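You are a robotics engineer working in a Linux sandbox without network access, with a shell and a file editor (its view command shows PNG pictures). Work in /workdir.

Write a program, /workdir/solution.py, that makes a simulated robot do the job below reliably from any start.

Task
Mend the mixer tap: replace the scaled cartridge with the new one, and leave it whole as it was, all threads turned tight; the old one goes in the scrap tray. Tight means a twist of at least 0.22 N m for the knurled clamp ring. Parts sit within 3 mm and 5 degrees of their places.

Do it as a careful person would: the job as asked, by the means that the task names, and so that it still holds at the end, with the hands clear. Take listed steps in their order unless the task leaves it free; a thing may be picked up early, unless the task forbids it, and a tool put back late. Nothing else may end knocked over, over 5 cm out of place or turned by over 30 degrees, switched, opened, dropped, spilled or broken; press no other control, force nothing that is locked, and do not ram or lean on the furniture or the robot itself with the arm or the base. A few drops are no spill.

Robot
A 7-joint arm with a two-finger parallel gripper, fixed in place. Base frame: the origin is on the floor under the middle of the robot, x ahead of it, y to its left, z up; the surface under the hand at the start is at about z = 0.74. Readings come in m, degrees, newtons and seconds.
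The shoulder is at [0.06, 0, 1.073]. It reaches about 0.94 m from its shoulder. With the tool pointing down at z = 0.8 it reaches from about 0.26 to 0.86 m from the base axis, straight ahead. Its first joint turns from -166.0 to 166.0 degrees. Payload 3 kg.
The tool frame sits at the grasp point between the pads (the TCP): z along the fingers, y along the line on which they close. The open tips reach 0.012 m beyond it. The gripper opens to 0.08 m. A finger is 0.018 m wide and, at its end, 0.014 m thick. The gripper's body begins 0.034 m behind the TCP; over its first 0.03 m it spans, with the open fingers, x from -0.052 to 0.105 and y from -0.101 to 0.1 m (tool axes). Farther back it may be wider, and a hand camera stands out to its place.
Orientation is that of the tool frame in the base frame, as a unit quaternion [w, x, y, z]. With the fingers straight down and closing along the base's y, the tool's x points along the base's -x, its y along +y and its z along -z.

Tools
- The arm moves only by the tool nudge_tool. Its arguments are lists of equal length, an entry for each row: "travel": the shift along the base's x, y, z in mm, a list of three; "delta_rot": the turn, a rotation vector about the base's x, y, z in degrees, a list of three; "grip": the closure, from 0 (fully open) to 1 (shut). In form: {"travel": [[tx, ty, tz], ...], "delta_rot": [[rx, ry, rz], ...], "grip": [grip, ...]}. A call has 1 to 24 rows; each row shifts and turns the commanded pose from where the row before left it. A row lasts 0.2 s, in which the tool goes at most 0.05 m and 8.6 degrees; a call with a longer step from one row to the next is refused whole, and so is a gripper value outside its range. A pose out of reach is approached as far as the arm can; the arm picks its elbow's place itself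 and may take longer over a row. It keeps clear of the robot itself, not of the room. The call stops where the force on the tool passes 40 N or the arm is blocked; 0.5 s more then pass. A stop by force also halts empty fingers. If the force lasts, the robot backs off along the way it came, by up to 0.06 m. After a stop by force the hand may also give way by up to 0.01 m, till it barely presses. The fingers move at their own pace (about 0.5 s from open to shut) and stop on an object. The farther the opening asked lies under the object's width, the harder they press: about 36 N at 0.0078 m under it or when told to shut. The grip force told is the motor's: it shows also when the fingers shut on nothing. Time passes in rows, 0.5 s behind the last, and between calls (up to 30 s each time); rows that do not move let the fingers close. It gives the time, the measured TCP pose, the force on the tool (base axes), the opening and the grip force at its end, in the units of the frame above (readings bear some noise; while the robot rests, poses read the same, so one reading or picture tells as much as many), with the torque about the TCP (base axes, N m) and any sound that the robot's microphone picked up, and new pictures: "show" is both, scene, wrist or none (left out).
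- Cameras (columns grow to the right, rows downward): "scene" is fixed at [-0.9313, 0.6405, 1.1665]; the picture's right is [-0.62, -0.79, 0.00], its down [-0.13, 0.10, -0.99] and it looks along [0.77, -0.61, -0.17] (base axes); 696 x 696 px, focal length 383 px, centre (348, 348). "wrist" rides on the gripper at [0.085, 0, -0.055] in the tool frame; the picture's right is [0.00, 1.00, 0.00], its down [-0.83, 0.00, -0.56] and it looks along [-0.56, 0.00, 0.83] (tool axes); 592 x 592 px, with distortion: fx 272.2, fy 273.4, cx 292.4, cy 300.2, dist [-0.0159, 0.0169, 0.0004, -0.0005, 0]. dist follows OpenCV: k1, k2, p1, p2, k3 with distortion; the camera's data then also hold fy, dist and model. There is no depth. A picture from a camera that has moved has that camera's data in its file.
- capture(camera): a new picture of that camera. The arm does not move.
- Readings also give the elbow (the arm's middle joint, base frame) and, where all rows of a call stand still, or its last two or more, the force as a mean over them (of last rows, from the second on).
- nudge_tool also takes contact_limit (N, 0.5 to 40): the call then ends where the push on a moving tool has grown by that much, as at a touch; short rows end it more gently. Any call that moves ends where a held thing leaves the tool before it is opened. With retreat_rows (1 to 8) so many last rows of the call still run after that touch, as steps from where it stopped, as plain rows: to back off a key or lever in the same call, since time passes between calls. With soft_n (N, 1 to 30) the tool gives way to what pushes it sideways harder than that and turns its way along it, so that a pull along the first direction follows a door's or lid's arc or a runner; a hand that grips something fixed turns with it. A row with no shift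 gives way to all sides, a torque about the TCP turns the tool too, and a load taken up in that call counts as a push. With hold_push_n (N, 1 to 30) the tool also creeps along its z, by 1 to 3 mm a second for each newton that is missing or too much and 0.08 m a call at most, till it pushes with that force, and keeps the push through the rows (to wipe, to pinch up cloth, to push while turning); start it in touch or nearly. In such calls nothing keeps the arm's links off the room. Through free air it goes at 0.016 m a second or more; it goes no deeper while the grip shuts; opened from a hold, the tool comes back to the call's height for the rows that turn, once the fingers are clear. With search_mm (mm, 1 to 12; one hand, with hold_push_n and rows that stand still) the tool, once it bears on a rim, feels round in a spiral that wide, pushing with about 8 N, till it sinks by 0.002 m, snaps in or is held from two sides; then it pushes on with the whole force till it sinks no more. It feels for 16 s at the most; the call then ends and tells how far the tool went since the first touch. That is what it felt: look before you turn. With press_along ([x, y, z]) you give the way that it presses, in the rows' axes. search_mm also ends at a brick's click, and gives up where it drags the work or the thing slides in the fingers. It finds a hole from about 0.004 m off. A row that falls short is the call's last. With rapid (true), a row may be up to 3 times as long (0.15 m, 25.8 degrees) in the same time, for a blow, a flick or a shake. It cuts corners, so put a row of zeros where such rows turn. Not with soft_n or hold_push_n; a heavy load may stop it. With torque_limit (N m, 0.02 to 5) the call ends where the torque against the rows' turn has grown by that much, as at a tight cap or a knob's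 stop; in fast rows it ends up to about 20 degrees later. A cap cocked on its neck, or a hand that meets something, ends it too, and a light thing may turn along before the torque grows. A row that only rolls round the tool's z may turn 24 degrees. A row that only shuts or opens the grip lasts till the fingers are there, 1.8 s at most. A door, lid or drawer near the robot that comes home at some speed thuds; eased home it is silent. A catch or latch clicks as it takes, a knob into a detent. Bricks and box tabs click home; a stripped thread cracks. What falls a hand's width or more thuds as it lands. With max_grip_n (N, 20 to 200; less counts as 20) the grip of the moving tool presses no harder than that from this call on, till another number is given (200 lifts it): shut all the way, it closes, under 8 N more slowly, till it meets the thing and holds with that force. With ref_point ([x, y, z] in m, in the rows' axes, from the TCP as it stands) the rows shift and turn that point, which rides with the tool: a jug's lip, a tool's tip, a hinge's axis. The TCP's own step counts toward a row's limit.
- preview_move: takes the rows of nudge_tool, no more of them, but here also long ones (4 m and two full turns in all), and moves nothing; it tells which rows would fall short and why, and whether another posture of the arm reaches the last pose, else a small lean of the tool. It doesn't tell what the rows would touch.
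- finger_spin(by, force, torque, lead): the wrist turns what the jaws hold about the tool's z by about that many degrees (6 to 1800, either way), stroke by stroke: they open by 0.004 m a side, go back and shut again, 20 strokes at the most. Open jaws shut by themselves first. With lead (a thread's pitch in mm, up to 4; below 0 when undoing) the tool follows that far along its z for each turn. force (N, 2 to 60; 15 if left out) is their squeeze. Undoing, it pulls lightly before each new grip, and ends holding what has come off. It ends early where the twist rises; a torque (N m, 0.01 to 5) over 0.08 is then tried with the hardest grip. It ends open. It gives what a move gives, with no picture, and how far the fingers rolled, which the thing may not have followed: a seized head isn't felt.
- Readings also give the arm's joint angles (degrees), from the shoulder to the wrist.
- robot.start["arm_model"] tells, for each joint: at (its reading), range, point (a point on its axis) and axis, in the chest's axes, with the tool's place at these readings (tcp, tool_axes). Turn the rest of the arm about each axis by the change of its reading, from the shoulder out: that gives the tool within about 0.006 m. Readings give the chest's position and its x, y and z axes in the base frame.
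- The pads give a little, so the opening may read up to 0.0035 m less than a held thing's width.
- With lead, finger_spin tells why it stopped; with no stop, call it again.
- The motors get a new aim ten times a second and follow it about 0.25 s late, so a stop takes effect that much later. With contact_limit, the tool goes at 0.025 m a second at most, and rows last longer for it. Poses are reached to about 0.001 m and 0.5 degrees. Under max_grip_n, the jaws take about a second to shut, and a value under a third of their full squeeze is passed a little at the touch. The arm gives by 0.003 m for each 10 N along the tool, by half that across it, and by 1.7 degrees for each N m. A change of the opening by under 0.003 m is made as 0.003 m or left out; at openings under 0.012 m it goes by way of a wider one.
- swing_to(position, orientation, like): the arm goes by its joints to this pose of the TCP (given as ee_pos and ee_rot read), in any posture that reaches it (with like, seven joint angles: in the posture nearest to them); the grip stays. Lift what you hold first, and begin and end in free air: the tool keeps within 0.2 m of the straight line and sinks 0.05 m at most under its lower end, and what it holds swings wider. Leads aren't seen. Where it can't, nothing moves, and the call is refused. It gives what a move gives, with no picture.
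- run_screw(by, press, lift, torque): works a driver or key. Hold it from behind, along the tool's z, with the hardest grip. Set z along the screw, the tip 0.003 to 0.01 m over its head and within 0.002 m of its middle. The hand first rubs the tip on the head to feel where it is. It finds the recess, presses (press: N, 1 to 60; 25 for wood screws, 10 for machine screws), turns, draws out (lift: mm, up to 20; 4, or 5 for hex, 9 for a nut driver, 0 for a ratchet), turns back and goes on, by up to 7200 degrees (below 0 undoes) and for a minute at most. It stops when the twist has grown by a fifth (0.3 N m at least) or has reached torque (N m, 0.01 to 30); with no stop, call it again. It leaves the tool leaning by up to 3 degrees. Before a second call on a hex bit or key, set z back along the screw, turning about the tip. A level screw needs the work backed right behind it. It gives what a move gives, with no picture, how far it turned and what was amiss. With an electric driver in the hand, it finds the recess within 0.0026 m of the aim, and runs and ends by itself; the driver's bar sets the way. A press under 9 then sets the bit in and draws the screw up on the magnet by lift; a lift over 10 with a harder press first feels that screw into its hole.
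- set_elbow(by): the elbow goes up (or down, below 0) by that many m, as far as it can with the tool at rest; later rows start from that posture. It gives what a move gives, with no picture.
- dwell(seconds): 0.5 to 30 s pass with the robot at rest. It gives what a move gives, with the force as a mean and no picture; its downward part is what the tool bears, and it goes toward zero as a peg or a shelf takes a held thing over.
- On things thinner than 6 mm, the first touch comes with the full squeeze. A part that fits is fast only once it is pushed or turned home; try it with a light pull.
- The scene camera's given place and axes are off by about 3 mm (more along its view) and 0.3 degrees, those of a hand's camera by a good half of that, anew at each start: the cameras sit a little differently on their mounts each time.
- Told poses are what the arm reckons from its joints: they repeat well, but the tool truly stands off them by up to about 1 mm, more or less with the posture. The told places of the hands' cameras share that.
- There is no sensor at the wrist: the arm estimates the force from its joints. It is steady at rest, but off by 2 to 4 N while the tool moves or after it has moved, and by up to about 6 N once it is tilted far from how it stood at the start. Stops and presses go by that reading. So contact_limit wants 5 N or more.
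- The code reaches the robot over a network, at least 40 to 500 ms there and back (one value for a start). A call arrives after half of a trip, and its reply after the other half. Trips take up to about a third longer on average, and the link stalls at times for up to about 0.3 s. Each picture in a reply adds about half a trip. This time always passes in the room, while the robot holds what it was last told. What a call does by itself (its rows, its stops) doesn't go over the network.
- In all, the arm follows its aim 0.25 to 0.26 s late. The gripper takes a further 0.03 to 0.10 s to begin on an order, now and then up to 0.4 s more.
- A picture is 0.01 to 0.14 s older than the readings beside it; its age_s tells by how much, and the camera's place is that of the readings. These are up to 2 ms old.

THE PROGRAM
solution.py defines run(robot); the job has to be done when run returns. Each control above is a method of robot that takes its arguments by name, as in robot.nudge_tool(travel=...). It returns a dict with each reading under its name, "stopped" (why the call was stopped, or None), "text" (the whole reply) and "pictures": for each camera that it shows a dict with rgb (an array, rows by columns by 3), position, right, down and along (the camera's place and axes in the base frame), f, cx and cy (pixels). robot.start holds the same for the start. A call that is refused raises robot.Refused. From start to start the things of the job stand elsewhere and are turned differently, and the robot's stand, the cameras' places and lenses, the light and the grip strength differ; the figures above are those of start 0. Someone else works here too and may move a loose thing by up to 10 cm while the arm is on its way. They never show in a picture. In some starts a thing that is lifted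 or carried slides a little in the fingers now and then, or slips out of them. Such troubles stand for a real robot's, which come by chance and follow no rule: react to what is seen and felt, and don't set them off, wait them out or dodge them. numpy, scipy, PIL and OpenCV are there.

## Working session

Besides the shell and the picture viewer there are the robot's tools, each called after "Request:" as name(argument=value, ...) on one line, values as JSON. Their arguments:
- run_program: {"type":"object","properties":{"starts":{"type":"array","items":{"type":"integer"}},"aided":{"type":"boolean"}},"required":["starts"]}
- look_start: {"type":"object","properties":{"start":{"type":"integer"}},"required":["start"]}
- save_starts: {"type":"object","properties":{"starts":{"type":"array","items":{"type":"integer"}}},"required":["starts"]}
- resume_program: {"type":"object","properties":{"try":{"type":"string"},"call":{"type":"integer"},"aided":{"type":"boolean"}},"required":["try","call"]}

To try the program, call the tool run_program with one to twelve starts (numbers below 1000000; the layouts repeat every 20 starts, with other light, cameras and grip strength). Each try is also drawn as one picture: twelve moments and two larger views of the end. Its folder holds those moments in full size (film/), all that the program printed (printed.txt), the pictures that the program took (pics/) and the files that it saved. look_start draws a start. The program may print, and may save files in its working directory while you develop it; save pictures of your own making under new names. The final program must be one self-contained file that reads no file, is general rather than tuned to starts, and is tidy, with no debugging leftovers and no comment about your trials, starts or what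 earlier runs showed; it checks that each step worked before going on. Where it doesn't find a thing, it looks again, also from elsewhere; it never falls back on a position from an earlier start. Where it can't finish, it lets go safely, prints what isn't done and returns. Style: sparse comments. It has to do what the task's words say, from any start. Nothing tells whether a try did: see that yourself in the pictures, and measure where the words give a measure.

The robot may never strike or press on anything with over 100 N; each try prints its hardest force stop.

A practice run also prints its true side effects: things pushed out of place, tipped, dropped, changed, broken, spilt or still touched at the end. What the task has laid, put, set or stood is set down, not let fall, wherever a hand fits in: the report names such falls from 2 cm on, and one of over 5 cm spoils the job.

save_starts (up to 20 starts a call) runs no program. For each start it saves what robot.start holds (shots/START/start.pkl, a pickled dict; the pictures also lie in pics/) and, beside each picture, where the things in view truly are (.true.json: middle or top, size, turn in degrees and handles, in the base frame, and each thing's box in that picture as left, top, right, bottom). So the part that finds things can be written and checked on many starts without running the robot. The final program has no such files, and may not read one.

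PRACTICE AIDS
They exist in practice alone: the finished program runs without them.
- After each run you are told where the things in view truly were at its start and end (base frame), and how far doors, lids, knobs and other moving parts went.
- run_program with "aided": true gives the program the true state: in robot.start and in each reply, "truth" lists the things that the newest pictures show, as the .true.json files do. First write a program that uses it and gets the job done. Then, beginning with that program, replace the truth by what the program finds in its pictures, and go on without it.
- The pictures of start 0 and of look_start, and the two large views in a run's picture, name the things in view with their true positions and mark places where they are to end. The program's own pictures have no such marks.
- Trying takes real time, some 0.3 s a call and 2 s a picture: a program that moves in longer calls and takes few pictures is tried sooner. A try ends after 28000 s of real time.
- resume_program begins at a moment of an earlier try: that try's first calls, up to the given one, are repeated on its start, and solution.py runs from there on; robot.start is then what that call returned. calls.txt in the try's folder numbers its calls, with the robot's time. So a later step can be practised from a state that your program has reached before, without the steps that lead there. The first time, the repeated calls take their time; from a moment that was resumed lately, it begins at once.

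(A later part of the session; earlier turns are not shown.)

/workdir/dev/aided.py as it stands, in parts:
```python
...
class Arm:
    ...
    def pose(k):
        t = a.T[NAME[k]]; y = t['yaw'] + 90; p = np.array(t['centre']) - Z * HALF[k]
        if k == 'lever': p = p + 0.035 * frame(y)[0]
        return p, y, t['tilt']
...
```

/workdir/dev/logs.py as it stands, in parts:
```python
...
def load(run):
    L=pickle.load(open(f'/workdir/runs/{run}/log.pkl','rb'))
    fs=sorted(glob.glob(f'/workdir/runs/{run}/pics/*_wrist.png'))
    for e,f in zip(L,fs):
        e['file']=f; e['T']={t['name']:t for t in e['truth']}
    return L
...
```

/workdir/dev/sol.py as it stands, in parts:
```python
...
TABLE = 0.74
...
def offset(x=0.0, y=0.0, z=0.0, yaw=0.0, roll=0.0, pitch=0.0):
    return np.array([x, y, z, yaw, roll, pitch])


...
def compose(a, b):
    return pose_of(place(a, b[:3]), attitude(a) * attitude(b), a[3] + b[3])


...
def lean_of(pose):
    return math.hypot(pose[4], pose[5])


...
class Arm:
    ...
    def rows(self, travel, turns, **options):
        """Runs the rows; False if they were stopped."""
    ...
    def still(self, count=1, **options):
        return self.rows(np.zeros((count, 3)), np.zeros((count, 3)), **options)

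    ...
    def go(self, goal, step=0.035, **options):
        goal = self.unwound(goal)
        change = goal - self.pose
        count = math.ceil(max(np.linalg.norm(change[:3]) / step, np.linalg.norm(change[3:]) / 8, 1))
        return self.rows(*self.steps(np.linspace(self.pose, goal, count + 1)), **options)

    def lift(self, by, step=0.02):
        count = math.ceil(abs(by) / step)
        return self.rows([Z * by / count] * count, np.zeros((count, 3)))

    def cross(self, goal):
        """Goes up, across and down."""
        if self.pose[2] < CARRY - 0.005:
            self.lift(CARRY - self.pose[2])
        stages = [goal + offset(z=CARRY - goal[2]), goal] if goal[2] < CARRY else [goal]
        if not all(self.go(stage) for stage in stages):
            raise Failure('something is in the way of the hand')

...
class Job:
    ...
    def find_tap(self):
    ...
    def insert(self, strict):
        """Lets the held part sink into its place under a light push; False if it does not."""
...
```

```bash
cd /workdir; cat dev/hook.py dev/logs.py dev/t1.py dev/brief.sh dev/build.sh dev/mont.py; ls tries 2>/dev/null | tail -30
```

```text
# ================================================================ DEV HOOK
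import pickle as _pk, sys as _sys, traceback as _tb
_LOG = []; _depth = [0]; _job = [None]; _last = [0]
def _f(v):
    if isinstance(v, Part): return v.name
    if isinstance(v, np.ndarray) and v.shape == (6,): return '[%.1f %.1f %.1f y%.1f %.1f %.1f]' % (*(v[:3] * 1000), *v[3:])
    if isinstance(v, (float, np.floating)): return '%.4f' % v
    if isinstance(v, View): return 'view'
    if callable(v) or isinstance(v, Shape): return '.'
    return str(v)
def _p(*a): print('%6.1f' % _job[0].arm.reply['time'], ' ' * _depth[0] + ' '.join(map(str, a)))
_bf = best_fit
def best_fit(*a, **k):
    r = _bf(*a, **k); _last[0] = r[1]; return r
_look0 = Arm.look
def _look(self):
    v = _look0(self); j = _job[0]; fr = _sys._getframe(1); names = []
    while fr and len(names) < 12:
        if fr.f_code.co_name not in ('w', 'look', '<lambda>'): names.append(fr.f_code.co_name)
        fr = fr.f_back
    o = self.reply
    _LOG.append(dict(tag='/'.join(names[:3]), o={k: x for k, x in o.items() if k not in ('pictures', 'truth', 'text')}, cam={k: x for k, x in o['pictures']['wrist'].items() if k != 'rgb'},
                     truth=o.get('truth', []), mount=self.mount, tap=j.tap, held=j.held, part=j.part and j.part.name, loose={p.name: q for p, q in j.loose.items()}, tray=j.tray))
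    _pk.dump(_LOG, open('log.pkl', 'wb')); return v
Arm.look = _look
_note0 = Arm.note
def _note(self, reply):
    _note0(self, reply)
    if _job[0] and (reply['stopped'] or reply.get('heard') or 'out of reach' in reply['text']): _p('!', str(reply['stopped'])[:70], reply.get('heard'), 'OUT OF REACH' * ('out of reach' in reply['text']), _f(self.pose), reply['wrist_force'])
Arm.note = _note
def _wrap(cls, name, pre=False, extra=lambda s: ''):
    f = getattr(cls, name) if cls else globals()[name]
    def w(*a, **k):
        args = ' '.join(_f(x) for x in a[1:]) + ''.join(' %s=%s' % (n, x) for n, x in k.items() if n != 'press_along')
        if pre: _p(name, args)
        _depth[0] += pre
        try: r = f(*a, **k)
        except Exception as e:
            _depth[0] -= pre; _p(name, 'raised', repr(e), 'w', _job[0].arm.width); raise
        _depth[0] -= pre
        if not pre or r is not None or extra(a[0]): _p(name, '' if pre else args, '->', _f(r), extra(a[0]))
        return r
    if cls: setattr(cls, name, w)
    else: globals()[name] = w
_sup = lambda s: 'sup %.2f #%d' % (_last[0], len(_LOG))
for _n in ('remove', 'install', 'pick', 'park', 'scrap', 'take_off', 'insert', 'screw_down', 'find_tap', 'find_part', 'withdraw'): _wrap(Job, _n, True)
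for _n in ('spot_tap', 'spot_part', 'spot_tray', 'refit'): _wrap(None, _n, False, _sup)
for _n in ('free_spot', 'grasp_for', 'over_tray', 'set_down', 'is_home', 'in_tray'): _wrap(Job, _n)
_wrap(Job, 'on_tap', False, lambda s: _sup(s) + ' tap ' + _f(s.tap))
_wrap(Job, 'calibrate', False, lambda s: _f(s.tap) + ' mount ' + _f(s.arm.mount))
_wrap(Job, 'measure_held', False, lambda s: _f(s.held) + _sup(s) + ' w %.4f' % s.arm.width)
_wrap(Job, 'align', False, lambda s: 'miss ' + _f(compose(inverse(s.tap + offset(z=s.part.poised)), compose(s.arm.pose, s.held))))
_wrap(Job, 'shut_on', False, lambda s: 'w %.4f gf %.1f' % (s.arm.width, s.arm.reply['grasp_force']))
_wrap(Arm, 'press', False, lambda s: 'F %s ' % s.reply['wrist_force'] + (_f(compose(inverse(_job[0].tap), compose(s.pose, _job[0].held)))))
_tw = []
_twist0 = Arm.twist
def _twist(self, by, *a, **k):
    y = self.pose[3]; r = _twist0(self, by, *a, **k)
    if by == -5: _tw.append(self.reply['torque'][2])
    elif self.grip == 1: _p('twist %.0f of %.0f' % (self.pose[3] - y, by), 'F', self.reply['wrist_force'], 'T', self.reply['torque'][2])
    return r
Arm.twist = _twist
_wrap(Job, 'is_tight', False, lambda s: str(_tw[-8:]))
_init0 = Job.__init__
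def _init(self, robot):
    _init0(self, robot); _job[0] = self
Job.__init__ = _init
_run0 = run
def run(robot):
    try: _run0(robot)
    except Exception: _tb.print_exc(file=_sys.stdout)
    print('END t=%.0f pics=%d' % (_job[0].arm.reply['time'], len(_LOG)))
    print(' ' * 3000)
import pickle,glob,os,json,numpy as np,cv2
def load(run):
    L=pickle.load(open(f'/workdir/runs/{run}/log.pkl','rb'))
    fs=sorted(glob.glob(f'/workdir/runs/{run}/pics/*_wrist.png'))
    for e,f in zip(L,fs):
        e['file']=f; e['T']={t['name']:t for t in e['truth']}
    return L
def rgb(e): return cv2.imread(e['file'])[...,::-1].copy()
import sys,time,pickle,json; sys.path.insert(0,'/workdir/dev')
from logs import *
from sol import *
np.set_printoptions(precision=2,suppress=True,linewidth=200)
MOUNT=pickle.load(open('/workdir/dev/mount2.pkl','rb')); MOUNT['016_start1']=np.r_[-.0012,.0014,0,-.07,-.2,.1]; MOUNT['015_start1']=MOUNT['016_start1']
NAME = {LEVER.name:'mixer lever', SHROUD.name:'mixer shroud', RING.name:'knurled clamp ring', OLD.name:'scaled cartridge', NEW.name:'new cartridge'}
HALF = {LEVER.name:0.015, SHROUD.name:0.0095, RING.name:0.0095, OLD.name:0.034, NEW.name:0.034}
def hand_of(o):
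    w,x,y,z=o['ee_rot']; return pose_of(np.array(o['ee_pos']),Rot.from_quat([x,y,z,w])*FLIP,bearing(o['ee_pos'])-o['joint angles'][6])
def mk(e,m=np.zeros(6)): return View(dict(e['cam'],rgb=rgb(e)),hand_of(e['o']),e['o']['grip_width'],m)
def tpose(T,part):
    t=T[NAME[part.name]]; y=t['yaw']+90; p=np.array(t['centre'])-Z*HALF[part.name]
    if part is LEVER: p=p+0.035*turn(y).apply(X)
    return np.r_[p,y,0,0]
def draw(v,items,pad=25,size=None):
    A=np.vstack([v.project(place(p,s.edges(p,v))[:,0]) for s,p in items]); c=(A.min(0)+A.max(0))/2; h=size or (A.max(0)-A.min(0)).max()/2+pad
    k=240/h; M=np.array([[k,0,240-k*c[0]],[0,k,240-k*c[1]]])
    im=cv2.warpAffine(v.picture['rgb'],M,(480,480),flags=cv2.INTER_CUBIC); im=(255*(im/255.)**0.7).astype('u1')
    for u in A: cv2.circle(im,tuple(np.round((M@np.r_[u,1])*16).astype(int).tolist()),14,(0,255,0),-1,cv2.LINE_AA,4)
    return im
def save(ims,f,cols=4):
    ims=ims+[ims[0]*0]*(-len(ims)%cols)
    cv2.imwrite(f,np.vstack([np.hstack(ims[i:i+cols]) for i in range(0,len(ims),cols)])[...,::-1])
if __name__=='__main__':
    import sol
    bf=sol.best_fit; last=[0]
    def bf2(*a,**k):
        r=bf(*a,**k); last[0]=r[1]; return r
    sol.best_fit=bf2
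    for s in range(20):
        d=pickle.load(open(f'/workdir/shots/{s}/start.pkl','rb')); T={}
        for c in ['scene','wrist']:
            for t in json.load(open(f'/workdir/shots/{s}/pics/000_{c}.true.json'))['things']: T[t['name']]=t
        v=View(d['pictures']['wrist'],hand_of(d),0.08,np.zeros(6)); c=tpose(T,SHROUD); c[2]=.74; t0=time.time(); p=spot_tap(v)
        print(s,'visible',len(WHOLE_TAP.edges(c,v)),'sup %.2f'%last[0],None if p is None else np.r_[(p-c)[:2]*1000,wrap(p[3]-c[3])],'%.1fs'%(time.time()-t0))
    for run in MOUNT:
        L=load(run); c=tpose(L[1]['T'],SHROUD); c[2]=.74
        for e in L[1:4]:
            v=mk(e); p=spot_tap(v); print(run,e['tag'],'visible',len(WHOLE_TAP.edges(c,v)),'sup %.2f'%last[0],None if p is None else np.r_[(p-c)[:2]*1000,wrap(p[3]-c[3])])
    v=mk(load('017_start3')[16]); v2=mk(load('017_start3')[5]); v3=mk(load('017_start3')[38])
    cv2.imwrite('/tmp/a.png',np.hstack([(x.picture['rgb']*(0.4+0.6*x.open[...,None])).astype('u1') for x in (v,v2,v3)])[...,::-1])
for r in "$@"; do echo "== $r"; grep -h "!\|raised\|is_tight\|is_home.*False\|-> None sup\|Stopped\|mended\|END\|Trace\|Error\|search_mm\|insert  -> False" /workdir/runs/$r/printed.txt | grep -v "None pop\|spot_tap" | cut -c1-170; done
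cd /workdir; cat dev/sol.py dev/hook.py > solution.py; python3 -c "import solution"
import sys
from PIL import Image, ImageDraw
# mont.py out cols scale crop(l,t,r,b|-) files...
out, cols, sc, crop = sys.argv[1], int(sys.argv[2]), float(sys.argv[3]), sys.argv[4]
ims=[]
for f in sys.argv[5:]:
    im=Image.open(f).convert('RGB')
    if crop!='-': im=im.crop(tuple(map(int,crop.split(','))))
    im=im.resize((int(im.width*sc),int(im.height*sc)),Image.BICUBIC)
    ImageDraw.Draw(im).text((2,2),'/'.join(f.split('/')[-3::2]),fill=(255,255,0))
    ims.append(im)
w,h=ims[0].size
W=Image.new('RGB',(w*cols,h*((len(ims)+cols-1)//cols)))
for i,im in enumerate(ims): W.paste(im,(w*(i%cols),h*(i//cols)))
W.save(out)
```

```bash
cd /workdir; sed -n 900,990p dev/sol.py; ls runs; ls runs/019_start32 runs/019_start32/film
```

```text
    def prepare(self):
        self.find_tap()
        self.calibrate()
        self.find_tray()
        self.find_part(NEW)

    def remove(self, part):
        for _ in range(5):
            try:
                spot = None if part is OLD else self.free_spot(part)
                off = self.inspect(part)
                if off is not None:
                    self.take_off(part, off)
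                else:
                    self.locate(part)
                    if part is not OLD or self.in_tray(self.loose[OLD]):
                        return
                    self.pick(part)
                if part is not OLD:
                    return self.park(spot)
                if self.scrap():
                    return
            except Lost:
                self.let_go()
        raise Failure(f'the {part.name} could not be removed')

    def install(self, part):
        off = None
        for attempt in range(7):
            try:
                self.arm.snapped = False
                if off is None:
                    self.pick(part)
                    if not self.insert(strict=attempt < 3):
                        self.park(self.loose[part])
                        continue
                    del self.loose[part]
                elif part is RING:
                    self.arm.go(self.seat(part) + offset(z=off[2] + part.grip), 0.005, contact_limit=15)
                else:
                    self.grasp_on_tap(part, off)
                if part is RING:
                    fast = self.screw_down()
                else:
                    self.push_home(part, part.push if off is None else min(part.push + 4, 30))
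                    fast = self.arm.snapped or part is NEW or off is not None
                if self.is_home(part) and fast:
                    return
            except Lost:
                self.let_go()
            off = self.inspect(part)
        raise Failure(f'the {part.name} could not be fitted')

    def withdraw(self):
        """Puts down what is held, if it can, and takes the hand clear."""
        if self.part is not None:
            try:
                self.park(self.free_spot(self.part))
            except (Failure, Lost):
                pass
        self.let_go()
        self.arm.lift(max(TABLE + 0.3 - self.arm.pose[2], 0.01))


def run(robot):
    job = Job(robot)
    steps = [('find the tap, the scrap tray and the new cartridge', job.prepare)]
    steps += [(f'remove the {part.name}', partial(job.remove, part)) for part in (LEVER, SHROUD, RING, OLD)]
    steps += [(f'fit the {part.name}', partial(job.install, part)) for part in (NEW, RING, SHROUD, LEVER)]
    try:
        while steps:
            steps[0][1]()
            steps.pop(0)
        print('The tap is mended.')
    except (Failure, robot.Refused) as trouble:
        print(f'Stopped: {trouble}. Not done: {"; ".join(name for name, _ in steps)}.')
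    try:
        job.withdraw()
    except (Lost, robot.Refused) as trouble:
        print(f'The hand could not be taken clear: {trouble}')
002_start0
003_start0
004_start0
005_start0
006_start0
007_start0
008_start0
009_start0
010_start0
011_start0
012_start0
013_start0
014_start0
015_start1
016_start1
017_start12
017_start3
017_start5
017_start9
018_start20
018_start21
018_start22
018_start24
019_start23
019_start25
019_start26
019_start27
019_start28
019_start29
019_start30
019_start31
019_start32
019_start33
019_start34
019_start35
runs/019_start32:
calls.txt
film
film.png
log.pkl
pics
printed.txt
solution.py

runs/019_start32/film:
00_0s.png
01_20s.png
02_33s.png
03_49s.png
04_68s.png
05_86s.png
06_98s.png
07_118s.png
08_142s.png
09_171s.png
10_191s.png
11_225s.png
```

```bash
cd /workdir; for r in 018_start20 019_start28 019_start32 019_start33 019_start34; do echo "=== $r"; grep -n -B8 -A6 "left the tool" runs/$r/printed.txt | cut -c1-190; done
```

```text
=== 018_start20
56- 175.4   spot_part clamp ring [399.3 278.4 739.6 y104.9 1.4 -0.2] 0.0600 -> [399.3 277.4 740.2 y0.0 0.0 0.0] #29
57- 175.4 remove old cartridge
58- 181.2  on_tap old cartridge -> [-0.1 -0.2 0.8 y1.3 0.0 -0.0] sup 0.56 #30 tap [652.1 319.4 740.2 y45.0 0.0 0.0]
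59- 181.2  take_off old cartridge [-0.1 -0.2 0.8 y1.3 0.0 -0.0]
60- 184.8   shut_on old cartridge -> None w 0.0239 gf 27.6
61- 188.1   measure_held view -> None [-0.5 -0.2 -52.4 y-0.2 0.4 0.6]sup 0.66 #31 w 0.0239
62- 188.1  scrap 
63- 188.1   over_tray  -> [785.3 95.1 795.0 y7.5 0.0 0.0] 
64: 190.1   ! stopped in row 7: the held thing left the tool; the commanded pose is  thud  [754.1 148.7 927.4 y16.6 0.2 -0.1] [0.5, 0.2, 2.0]
65- 190.1  scrap raised Lost() w 0.0
66- 194.8  on_tap old cartridge -> None sup 0.25 #32 tap [651.9 319.2 740.2 y45.0 0.0 0.0]
67- 194.8  find_part old cartridge
68- 198.8   spot_part old cartridge [0.37232351 0.25175575 1.10573725] 0.3300 -> [452.0 227.9 743.5 y12.1 0.0 0.0] #33
69- 201.5  spot_part old cartridge [452.0 227.9 743.5 y12.1 0.0 0.0] 0.1400 -> [402.8 273.6 725.6 y-5.2 0.0 0.0] #34
70- 203.8  spot_part old cartridge [402.8 273.6 725.6 y-5.2 0.0 0.0] 0.1400 -> None #35
=== 019_start28
94- 283.9  pick clamp ring
95- 287.7   spot_part clamp ring [469.8 65.2 739.9 y0.0 0.0 0.0] 0.1400 -> [469.7 64.5 746.4 y0.0 0.0 0.0] sup 0.30 #45
96- 287.7   grasp_for view clamp ring -> [469.7 64.5 767.4 y50.0 0.0 0.0] 
97- 291.7   refit clamp ring [469.7 64.5 746.4 y0.0 0.0 0.0] -> [469.4 65.2 740.7 y0.0 0.0 0.0] sup 0.81 #46
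98- 296.0   refit clamp ring [469.4 65.2 740.7 y50.0 0.0 0.0] -> [469.4 65.1 740.3 y50.0 0.0 0.0] sup 0.78 #47
99- 298.0   shut_on clamp ring -> None w 0.0405 gf 25.4
100- 301.4   measure_held view -> None [0.7 -0.4 -24.6 y0.2 0.7 -1.4]sup 0.73 #48 w 0.0403
101- 301.4  insert  strict=True
102: 303.7   ! stopped in row 7: the held thing left the tool; the commanded pose is  None  [650.6 177.6 927.5 y44.9 -1.6 0.9] [-2.0, 0.5, -0.3]
103- 303.7   align raised Lost() w 0.0
104- 303.7  insert raised Lost() w 0.0
105- 307.8  on_tap clamp ring -> None sup 0.38 #49 tap [652.3 178.3 740.4 y45.1 0.0 0.0]
106- 307.8  pick clamp ring
107- 311.6   spot_part clamp ring [469.4 65.2 740.7 y50.0 0.0 0.0] 0.1400 -> None sup 0.43 #50
108- 311.6   find_part clamp ring
=== 019_start32
18-  58.5   set_down [485.7 258.7 755.6 y45.1 -0.2 -0.5] 0.7402 -> [485.1 259.4 739.6 y45.3 0.3 -0.4] 
19-  59.4   spot_part lever [485.1 259.4 739.6 y45.3 0.3 -0.4] 0.0600 -> [485.3 259.3 739.5 y45.0 0.0 0.0] sup 0.11 #14
20-  59.4 remove shroud
21-  64.7  free_spot shroud -> [676.6 26.9 740.2 y45.0 0.0 0.0] 
22-  68.5  on_tap shroud -> [-0.2 -0.2 -0.2 y0.0 0.0 -0.2] sup 0.70 #16 tap [722.8 249.7 740.2 y45.1 0.0 0.0]
23-  68.5  take_off shroud [-0.2 -0.2 -0.2 y0.0 0.0 -0.2]
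24-  72.6   shut_on shroud -> None w 0.0465 gf 44.7
25-  74.0   ! None pop  [723.4 250.4 882.2 y45.2 -0.1 0.3] [0.4, 0.5, -1.2]
26:  75.2   ! stopped in row 3: the held thing left the tool; the commanded pose is  None  [723.0 249.5 926.0 y45.2 -0.1 0.2] [-0.6, 1.1, -1.7]
27-  75.2  take_off raised Lost() w 0.0033
28-  79.2  free_spot shroud -> [677.1 26.9 740.2 y45.1 0.0 0.0] 
29-  83.1  on_tap shroud -> [-0.0 0.1 1.2 y0.0 -0.0 -0.1] sup 0.73 #18 tap [722.5 249.7 740.2 y44.9 0.0 0.0]
30-  83.1  take_off shroud [-0.0 0.1 1.2 y0.0 -0.0 -0.1]
31-  87.2   shut_on shroud -> None w 0.0465 gf 45.5
32-  90.6   measure_held view -> None [0.7 0.7 -15.1 y-0.0 0.2 -0.4]sup 0.76 #19 w 0.0465
33-  90.6  park [677.1 26.9 740.2 y45.1 0.0 0.0]
34:  92.8   ! stopped in row 6: the held thing left the tool; the commanded pose is  thud  [685.8 71.8 927.5 y45.2 -0.4 0.2] [0.0, 0.9, 0.5]
35-  92.8   set_down raised Lost() w 0.0
36-  92.8  park raised Lost() w 0.0
37-  96.4  free_spot shroud -> [644.4 30.6 740.2 y44.9 0.0 0.0] 
38-  99.9  on_tap shroud -> None sup 0.24 #21 tap [722.6 249.7 740.2 y45.0 0.0 0.0]
39-  99.9  find_part shroud
40- 103.9   spot_part shroud [0.44285968 0.18185684 1.10533196] 0.3300 -> None sup 0.39 #22
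=== 019_start33
18-  59.1   set_down [412.2 220.9 755.7 y-14.5 -0.1 -0.7] 0.7402 -> [412.0 222.9 739.6 y-15.0 -0.1 -0.5] 
19-  59.9   spot_part lever [412.0 222.9 739.6 y-15.0 -0.1 -0.5] 0.0600 -> [412.0 222.3 739.7 y344.6 0.0 0.0] sup 0.10 #14
20-  59.9 remove shroud
21-  65.3  free_spot shroud -> [539.0 66.1 740.2 y45.0 0.0 0.0] 
22-  69.2  on_tap shroud -> [0.1 -0.2 -0.5 y0.0 0.0 0.0] sup 0.69 #16 tap [616.5 285.0 740.2 y44.9 0.0 0.0]
23-  69.2  take_off shroud [0.1 -0.2 -0.5 y0.0 0.0 0.0]
24-  73.6   shut_on shroud -> None w 0.0466 gf 33.0
25-  75.0   ! None pop  [617.0 285.3 883.6 y45.0 0.2 0.1] [-1.8, -0.4, -2.0]
26:  76.0   ! stopped in row 1: the held thing left the tool; the commanded pose is  None  [617.3 285.3 882.6 y45.0 0.2 0.1] [-0.1, -1.1, -0.8]
27-  76.0  take_off raised Lost() w 0.0083
28-  81.2  free_spot shroud -> [520.7 83.6 740.2 y44.9 0.0 0.0] 
29-  84.9  on_tap shroud -> [0.3 -0.1 0.7 y0.0 0.1 0.1] sup 0.72 #18 tap [616.6 285.1 740.2 y45.0 0.0 0.0]
30-  84.9  take_off shroud [0.3 -0.1 0.7 y0.0 0.1 0.1]
31-  89.0   shut_on shroud -> None w 0.0466 gf 33.3
32-  92.5   measure_held view -> None [0.5 0.1 -15.1 y0.0 -0.4 -0.3]sup 0.63 #19 w 0.0466
--
136- 382.1  is_home clamp ring -> True 
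137- 382.1 install shroud
138- 382.1  pick shroud
139- 385.4   spot_part shroud [520.7 83.6 739.9 y0.0 0.0 0.0] 0.1400 -> [520.8 84.4 739.2 y0.0 0.0 0.0] sup 0.15 #60
140- 385.4   grasp_for view shroud -> [520.8 84.4 753.7 y40.0 0.0 0.0] 
141- 389.1   refit shroud [520.8 84.4 739.2 y0.0 0.0 0.0] -> [520.6 84.0 739.4 y0.0 0.0 0.0] sup 0.71 #61
142- 392.9   refit shroud [520.6 84.0 740.2 y40.0 0.0 0.0] -> [520.6 84.1 739.6 y40.0 0.0 0.0] sup 0.77 #62
143- 394.4   shut_on shroud -> None w 0.0469 gf 33.1
144: 396.2   ! stopped in row 7: the held thing left the tool; the commanded pose is  None  [520.6 83.6 877.0 y40.0 -0.2 -0.1] [0.6, -0.3, -0.6]
145- 396.2  pick raised Lost() w 0.0
146- 402.3  on_tap shroud -> None sup 0.29 #63 tap [616.7 285.2 740.2 y44.9 0.0 0.0]
147- 402.3  pick shroud
148- 405.6   spot_part shroud [520.6 84.0 740.2 y40.0 0.0 0.0] 0.1400 -> [533.6 62.3 736.2 y0.0 0.0 0.0] sup 0.18 #64
149- 407.4   spot_part shroud [533.6 62.3 736.2 y0.0 0.0 0.0] 0.1400 -> [533.4 62.1 739.6 y0.0 0.0 0.0] sup 0.17 #65
150- 407.4   grasp_for view shroud -> [533.4 62.1 754.1 y40.0 0.0 0.0] 
=== 019_start34
45- 139.8   on_tap clamp ring -> [0.4 0.5 3.5 y0.0 -0.5 0.2] sup 0.66 #25 tap [686.9 213.1 739.9 y44.9 0.0 0.0]
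46- 142.2   shut_on clamp ring -> None w 0.0408 gf 30.2
47- 147.1   twist 261 of 261 F [-1.6, 0.9, 2.2] T 0.06
48- 153.8   on_tap clamp ring -> [0.4 0.6 4.6 y0.0 -0.6 0.2] sup 0.72 #26 tap [687.0 213.1 739.9 y44.9 0.0 0.0]
49- 156.2   shut_on clamp ring -> None w 0.0411 gf 30.0
50- 161.1   twist 262 of 262 F [-1.4, 1.0, -0.4] T 0.12
51- 165.4   measure_held view -> None [0.2 0.4 -20.7 y0.0 -0.9 -0.2]sup 0.68 #27 w 0.0411
52- 165.4  park [503.0 100.4 739.9 y44.9 0.0 0.0]
53: 167.3   ! stopped in row 7: the held thing left the tool; the commanded pose is  thud  [624.2 174.1 926.8 y145.8 0.3 0.3] [0.9, 0.2, -0.9]
54- 167.3   set_down raised Lost() w 0.0
55- 167.3  park raised Lost() w 0.0
56- 172.4  free_spot clamp ring -> [503.0 100.2 739.9 y44.9 0.0 0.0] 
57- 176.2  on_tap clamp ring -> None sup 0.47 #29 tap [686.9 213.1 739.9 y44.8 0.0 0.0]
58- 176.2  find_part clamp ring
59- 180.2   spot_part clamp ring [0.40764641 0.14572154 1.10536895] 0.3300 -> [593.2 232.3 737.2 y0.0 0.0 0.0] sup 0.59 #30
```

```bash
cd /workdir; python3 - <<'E'
import sys; sys.path.insert(0,'dev')
from logs import *
L=load('019_start32')
for i,e in enumerate(L): print(i,e['tag'],e['file'].split('/')[-1],e['o']['ee_pos'])
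L=load('018_start20')
for t in L[32]['truth']: print(t)
E
python3 dev/mont.py /tmp/a.png 3 1 - $(python3 -c "
import sys; sys.path.insert(0,'dev')
from logs import *
L=load('019_start32'); print(*[L[i]['file'] for i in (16,19,21,22,23,24)])")
```

```text
0 find_tap/prepare/run 000_wrist.png [0.3356, 0.2059, 1.1312]
1 find_tap/prepare/run 001_wrist.png [0.5724, 0.1925, 1.1098]
2 calibrate/prepare/run 003_wrist.png [0.7229, 0.2499, 0.9503]
3 calibrate/prepare/run 006_wrist.png [0.7229, 0.2499, 0.9995]
4 calibrate/prepare/run 009_wrist.png [0.7231, 0.2505, 0.95]
5 calibrate/prepare/run 011_wrist.png [0.7227, 0.249, 0.9701]
6 calibrate/prepare/run 014_wrist.png [0.7233, 0.2489, 0.93]
7 look_from/search/find_tray 017_wrist.png [0.7162, 0.0305, 1.0498]
8 look_from/search/find_part 019_wrist.png [0.5023, 0.2419, 1.0498]
9 look_from/free_spot/remove 022_wrist.png [0.6029, 0.1291, 1.0503]
10 on_tap/inspect/remove 024_wrist.png [0.7221, 0.2498, 0.9281]
11 carry/take_off/remove 027_wrist.png [0.7224, 0.2496, 0.927]
12 set_down/park/remove 033_wrist.png [0.4862, 0.2591, 0.7905]
13 park/remove/run 037_wrist.png [0.4854, 0.258, 0.8042]
14 look_from/free_spot/remove 043_wrist.png [0.6029, 0.1287, 1.0503]
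15 on_tap/inspect/remove 047_wrist.png [0.722, 0.2492, 0.9071]
16 look_from/free_spot/remove 051_wrist.png [0.6024, 0.1296, 1.0506]
17 on_tap/inspect/remove 059_wrist.png [0.7228, 0.2492, 0.9078]
18 carry/take_off/remove 063_wrist.png [0.7233, 0.2496, 0.9266]
19 look_from/free_spot/remove 069_wrist.png [0.6022, 0.1297, 1.0498]
20 on_tap/inspect/remove 074_wrist.png [0.7227, 0.2489, 0.9078]
21 look_from/search/find_part 078_wrist.png [0.5032, 0.2424, 1.0504]
22 look_from/search/find_part 081_wrist.png [0.6882, 0.0022, 1.05]
23 look_from/search/find_part 084_wrist.png [0.4612, 0.1293, 1.0502]
24 look_from/search/find_part 087_wrist.png [0.439, 0.3912, 1.0501]
25 look_from/search/find_part 089_wrist.png [0.7796, 0.0239, 1.0504]
26 look_from/search/find_part 092_wrist.png [0.6947, 0.221, 1.0502]
27 locate/remove/run 094_wrist.png [0.7892, 0.1088, 0.947]
28 look_from/search/find_part 096_wrist.png [0.5033, 0.2421, 1.05]
29 look_from/search/find_part 099_wrist.png [0.6871, 0.0027, 1.0501]
30 look_from/search/find_part 101_wrist.png [0.4607, 0.1301, 1.0499]
31 look_from/search/find_part 104_wrist.png [0.4392, 0.3906, 1.0503]
32 look_from/search/find_part 106_wrist.png [0.78, 0.0238, 1.05]
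33 look_from/search/find_part 109_wrist.png [0.6948, 0.2208, 1.0499]
34 locate/remove/run 111_wrist.png [0.7889, 0.1085, 0.9476]
35 look_from/search/find_part 113_wrist.png [0.504, 0.2424, 1.0503]
36 look_from/search/find_part 116_wrist.png [0.6874, 0.0018, 1.0503]
37 look_from/search/find_part 118_wrist.png [0.4611, 0.1302, 1.05]
38 look_from/search/find_part 120_wrist.png [0.4395, 0.3912, 1.0503]
39 look_from/search/find_part 123_wrist.png [0.7784, 0.0233, 1.0506]
40 look_from/search/find_part 125_wrist.png [0.6948, 0.2218, 1.0499]
41 locate/remove/run 127_wrist.png [0.7901, 0.1083, 0.9469]
42 look_from/search/find_part 130_wrist.png [0.503, 0.242, 1.0501]
43 look_from/search/find_part 132_wrist.png [0.6871, 0.0028, 1.0501]
44 look_from/search/find_part 135_wrist.png [0.4607, 0.1291, 1.0505]
45 look_from/search/find_part 137_wrist.png [0.4406, 0.3918, 1.0504]
46 look_from/search/find_part 139_wrist.png [0.7792, 0.0225, 1.0503]
47 look_from/search/find_part 142_wrist.png [0.6944, 0.2215, 1.0505]
48 locate/remove/run 144_wrist.png [0.7882, 0.1086, 0.9465]
49 look_from/search/find_part 146_wrist.png [0.5035, 0.2426, 1.0511]
50 look_from/search/find_part 148_wrist.png [0.6871, 0.0024, 1.0501]
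51 look_from/search/find_part 151_wrist.png [0.4611, 0.1293, 1.0497]
52 look_from/search/find_part 153_wrist.png [0.4389, 0.3915, 1.0507]
53 look_from/search/find_part 155_wrist.png [0.7798, 0.0241, 1.0506]
54 look_from/search/find_part 158_wrist.png [0.6946, 0.2211, 1.0501]
55 locate/remove/run 160_wrist.png [0.7894, 0.1089, 0.947]
{'name': 'new cartridge', 'centre': [0.387, 0.384, 0.774], 'size': [0.035, 0.037, 0.068], 'yaw': 45.0, 'tilt': 0, 'foot_top_z': [0.74, 0.808]}
{'name': 'knurled clamp ring', 'centre': [0.399, 0.278, 0.75], 'size': [0.041, 0.041, 0.019], 'yaw': 101.0, 'tilt': 0, 'foot_top_z': [0.74, 0.759]}
{'name': 'mixer shroud', 'centre': [0.451, 0.224, 0.749], 'size': [0.047, 0.047, 0.019], 'yaw': -45.0, 'tilt': 0, 'foot_top_z': [0.74, 0.759]}
{'name': 'mixer lever', 'centre': [0.593, 0.088, 0.755], 'size': [0.044, 0.114, 0.03], 'yaw': -105.0, 'tilt': 0, 'foot_top_z': [0.74, 0.77]}
{'name': 'scaled cartridge', 'centre': [0.711, 0.244, 0.759], 'size': [0.035, 0.037, 0.068], 'yaw': -45.0, 'tilt': 87, 'foot_top_z': [0.74, 0.779]}
{'name': 'scrap tray', 'top': [0.807, 0.099, 0.744], 'size': [0.148, 0.128], 'yaw': -54.0}
{'name': 'spare parts tray', 'centre': [0.479, 0.482, 0.745], 'size': [0.13, 0.13, 0.011], 'yaw': -42.0, 'tilt': 0, 'foot_top_z': [0.74, 0.751]}
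{'name': 'mixer tap body', 'centre': [0.633, 0.301, 0.794], 'size': [0.15, 0.163, 0.108], 'yaw': -45.0, 'tilt': 0, 'foot_top_z': [0.74, 0.848]}
```

View /tmp/a.png

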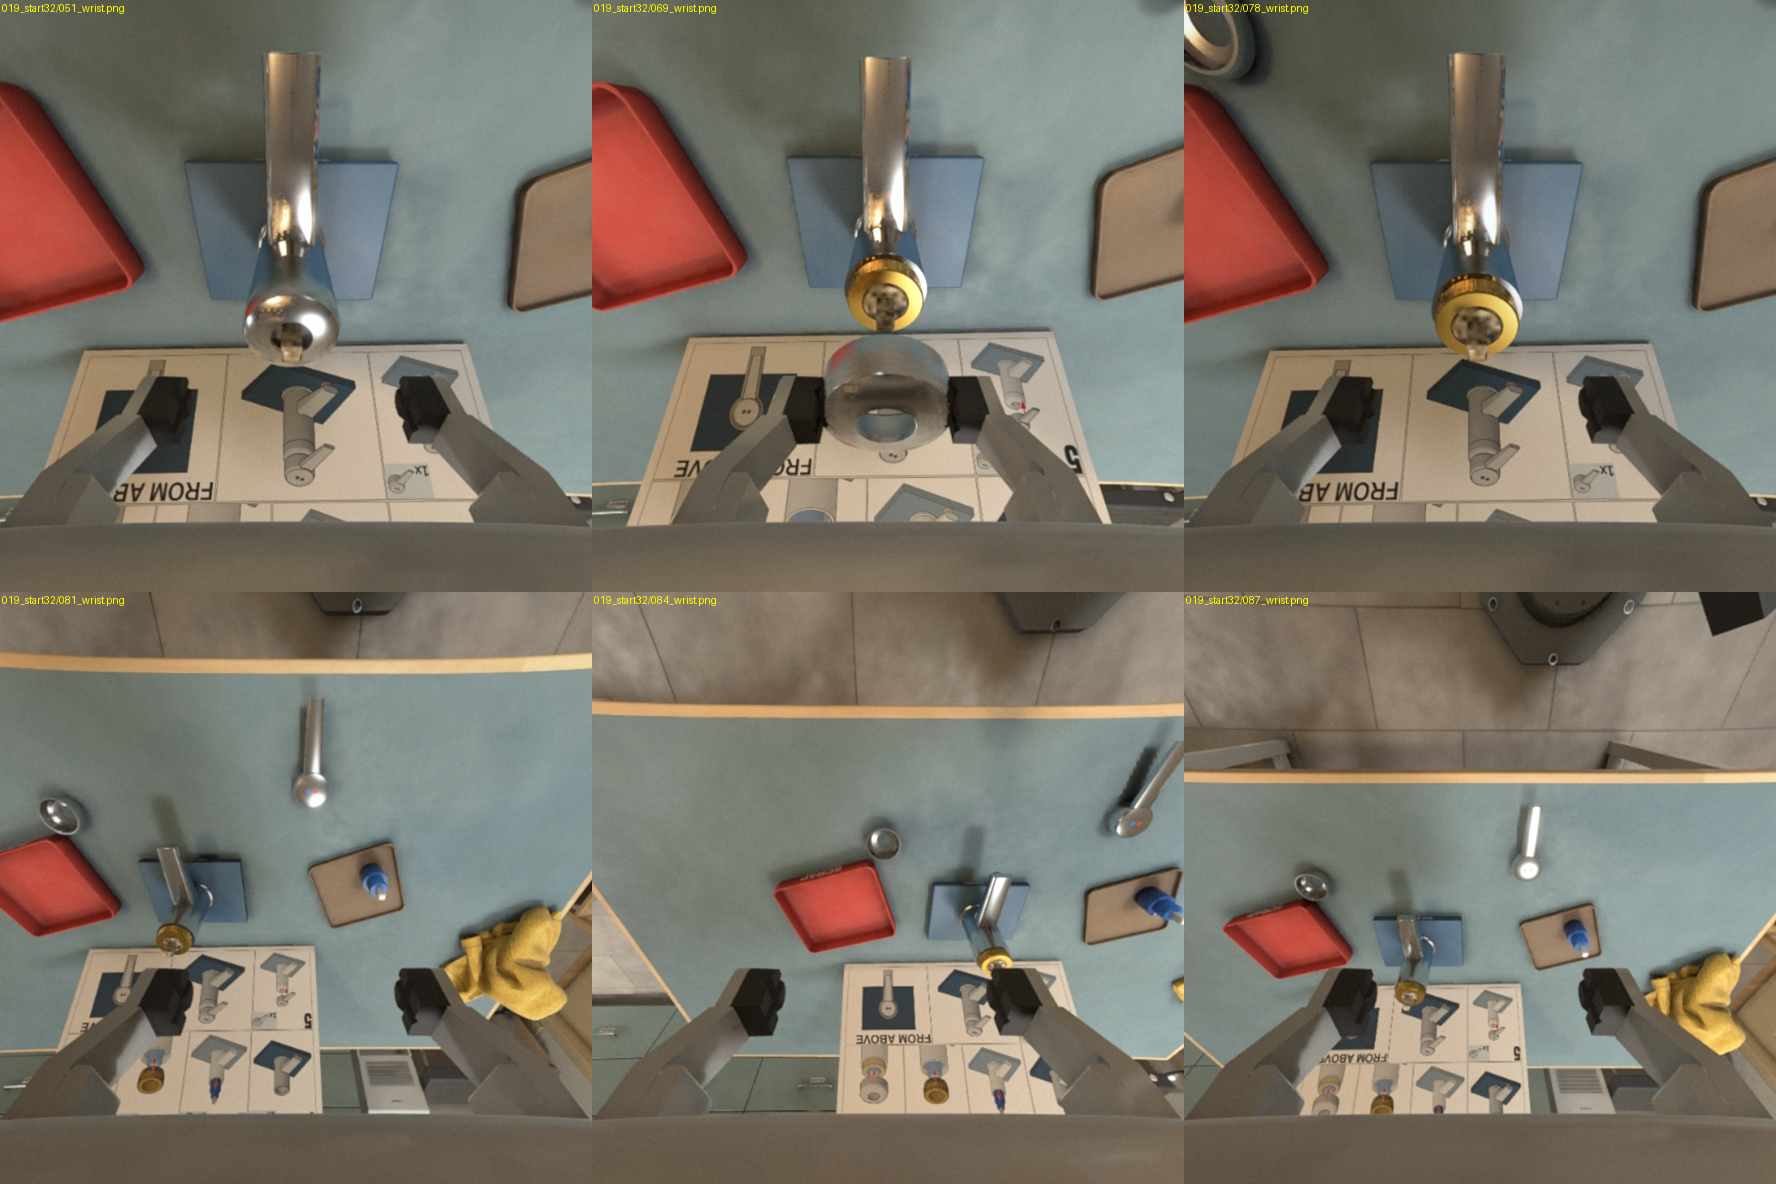

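```bash
cd /workdir; python3 - <<'E'
s=open('dev/logs.py').read()
s=s.replace("    for e,f in zip(L,fs):","    if 'mount' in L[0]: fs=fs[1:]\n    for e,f in zip(L,fs):")
open('dev/logs.py','w').write(s)
E
cp dev/sol.py dev/sol_v1.py
cat > dev/x1.py <<'E'

def run(robot):
    job = Job(robot); arm = job.arm
    job.find_tap()
    base = compose(job.tap, offset(-0.18, 0.3))
    def probe(yaw, grip, **k):
        arm.grip = grip
        top = compose(base, compose(offset(z=0.15, yaw=yaw), offset(**k)))
        arm.go(top)
        arm.lift(-0.06)
        arm.still(3)
        ok = arm.rows([-Z * 0.004] * 24, np.zeros((24, 3)), contact_limit=8)
        print(k, 'grip', grip, 'h %.1f' % ((arm.pose[2] - TABLE) * 1000), 'lean %.1f' % lean_of(arm.pose), 'yaw %.0f' % arm.pose[3], ok, arm.reply['wrist_force'], arm.reply['torque'], arm.reply['joint angles'])
        arm.go(top)
    arm.cross(compose(base, offset(z=0.15, yaw=90)))
    for p in (0, 30, 40, 50, 55, 60, 70, 80): probe(90, 0.2, pitch=p)
    arm.go(compose(base, offset(z=0.15, yaw=90)))
    for p in (20, 25, 30, 35, 40, 50): probe(-90, 0.2, pitch=-p)
    arm.go(compose(base, offset(z=0.15, yaw=0)))
    for p in (15, 25, 35): probe(0, 0.2, roll=-p)
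    for p in (15, 25, 35, 45): probe(0, 0.6, roll=-p)
E
cat dev/sol.py dev/x1.py > solution.py
```

```text
(no output)
```

Request:
run_program(starts=[32])

```text
start 32: the program ran to its end; ended at 213 s after 112 calls; force stops 1, the hardest at 40 N; side effects: none; picture: runs/020_start32/film.png
truly, at the start (base frame, m): new cartridge middle [0.506, 0.415, 0.778], turned 136.0 degrees; mixer shroud middle [0.723, 0.249, 0.858], turned -45.0 degrees; mixer lever middle [0.698, 0.224, 0.883], turned -45.0 degrees; scrap tray top [0.871, 0.081, 0.744], turned -29.0 degrees
truly, at the end (base frame, m): new cartridge middle [0.506, 0.415, 0.778], turned 136.0 degrees; mixer shroud middle [0.723, 0.249, 0.858], turned -45.0 degrees; mixer lever middle [0.698, 0.224, 0.883], turned -45.0 degrees; scrap tray top [0.871, 0.081, 0.744], turned -29.0 degrees; spare parts tray middle [0.537, 0.425, 0.745], turned -25.0 degrees; mixer tap body middle [0.704, 0.23, 0.794], turned -45.0 degrees; yellow pyjama top middle [0.438, 0.727, 0.775], its own corners (two of the hem, then the upper outer ends) [[0.386, 0.676, 0.742], [0.426, 0.719, 0.741], [0.53, 0.692, 0.744], [0.349, 0.726, 0.741]], the middle of its top edge [0.522, 0.782, 0.742], 19% lying open
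39.5, -32.1]
{'pitch': 50} grip 0.2 h 15.2 lean 50.3 yaw 134 False [-1.2, 2.8, 0.4] [-0.14, -0.09, -0.06] [76.9, 36.0, -16.8, 127.2, -52.3, 50.3, -26.5]
{'pitch': 55} grip 0.2 h 17.1 lean 55.1 yaw 134 False [-1.7, 3.1, -0.4] [-0.22, -0.15, -0.13] [77.4, 37.5, -15.6, 125.3, -53.6, 55.7, -24.9]
{'pitch': 60} grip 0.2 h 22.6 lean 59.8 yaw 134 False [-0.9, 1.1, 2.9] [0.05, 0.14, -0.09] [78.2, 38.7, -14.7, 123.7, -54.4, 60.8, -23.6]
{'pitch': 70} grip 0.2 h 34.1 lean 70.2 yaw 135 False [-1.8, 2.1, -0.2] [-0.01, -0.1, -0.1] [80.5, 42.0, -13.9, 120.1, -55.7, 71.6, -22.0]
{'pitch': 80} grip 0.2 h 43.5 lean 79.9 yaw 134 False [-1.7, 2.0, 0.0] [-0.07, -0.16, -0.05] [82.3, 45.9, -13.4, 116.6, -56.6, 81.0, -20.7]
{'pitch': -20} grip 0.2 h 15.0 lean 20.0 yaw -45 False [-1.0, 2.1, 0.3] [-0.01, -0.09, 0.03] [93.8, 35.9, -37.7, 138.7, 5.7, 17.3, 100.5]
{'pitch': -25} grip 0.2 h 15.3 lean 25.0 yaw -46 False [-1.7, 1.3, 0.5] [-0.22, -0.22, 0.08] [102.5, 40.7, -43.7, 137.8, 10.0, 19.8, 100.5]
{'pitch': -30} grip 0.2 h 15.5 lean 30.2 yaw -45 False [-1.1, 2.4, 0.2] [-0.17, -0.16, -0.15] [109.5, 46.1, -48.1, 136.7, 13.4, 22.0, 100.3]
{'pitch': -35} grip 0.2 h 15.5 lean 35.4 yaw -46 False [-0.2, 1.5, 2.3] [-0.01, 0.08, -0.06] [114.7, 51.3, -51.1, 135.1, 14.5, 25.7, 102.3]
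{'pitch': -40} grip 0.2 h 24.2 lean 40.2 yaw -46 False [-1.1, 2.2, 0.9] [-0.22, -0.13, -0.08] [120.9, 56.6, -55.1, 134.0, 18.0, 30.3, 101.6]
{'pitch': -50} grip 0.2 h 42.1 lean 50.2 yaw -46 False [-3.1, 1.5, 2.2] [-0.08, 0.05, -0.22] [129.0, 66.0, -60.2, 131.8, 19.2, 38.4, 102.8]
{'roll': -15} grip 0.2 h 24.2 lean 14.9 yaw 44 False [-3.3, -0.6, 5.0] [0.1, 0.2, 0.08] [87.6, 31.4, -33.6, 140.2, 7.8, 16.3, 5.5]
{'roll': -25} grip 0.2 h 30.9 lean 24.9 yaw 44 False [-2.7, 0.5, 1.6] [0.03, -0.04, 0.08] [95.8, 33.7, -40.5, 138.7, -7.9, 21.4, 22.6]
{'roll': -35} grip 0.2 h 36.9 lean 34.8 yaw 44 False [-0.7, 1.1, 0.9] [-0.12, -0.15, 0.01] [102.1, 36.8, -44.4, 136.4, -17.9, 27.9, 33.9]
{'roll': -15} grip 0.6 h 20.3 lean 15.2 yaw 45 False [-1.6, 1.6, 1.1] [-0.23, -0.14, 0.11] [86.6, 31.9, -32.6, 139.5, 6.3, 16.9, 6.8]
{'roll': -25} grip 0.6 h 24.0 lean 24.7 yaw 44 False [-2.6, 1.6, 1.0] [-0.15, -0.18, -0.01] [93.9, 34.3, -38.8, 138.3, -9.1, 20.6, 23.7]
{'roll': -35} grip 0.6 h 27.8 lean 34.9 yaw 44 False [-2.2, 1.2, 2.5] [-0.07, -0.09, 0.11] [100.9, 38.0, -43.1, 136.0, -18.6, 26.9, 34.9]
{'roll': -45} grip 0.6 h 41.6 lean 45.0 yaw 45 False [-3.7, -0.5, 6.4] [0.02, 0.3, 0.15] [105.7, 40.1, -45.3, 133.1, -25.3, 36.1, 42.3]
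```

```bash
cd /workdir; head -4 runs/020_start32/printed.txt; python3 dev/mont.py /tmp/a.png 4 0.6 - runs/020_start32/film/*.png
```

```text
{'pitch': 0} grip 0.2 h 12.8 lean 0.2 yaw 134 False [-1.0, 0.0, 1.1] [-0.02, 0.0, 0.13] [58.2, 27.6, -8.8, 139.8, 17.4, 13.6, -100.9]
{'pitch': 30} grip 0.2 h 15.4 lean 29.8 yaw 134 False [-1.0, 1.9, 0.3] [-0.16, -0.19, -0.03] [73.4, 30.5, -20.7, 134.2, -41.6, 29.2, -40.7]
{'pitch': 40} grip 0.2 h 15.4 lean 40.1 yaw 135 False [-1.4, 1.7, 1.3] [-0.04, -0.04, 0.03] [75.3, 32.7, -18.9, 130.9, -49.0, 39.5, -32.1]
{'pitch': 50} grip 0.2 h 15.2 lean 50.3 yaw 134 False [-1.2, 2.8, 0.4] [-0.14, -0.09, -0.06] [76.9, 36.0, -16.8, 127.2, -52.3, 50.3, -26.5]
```

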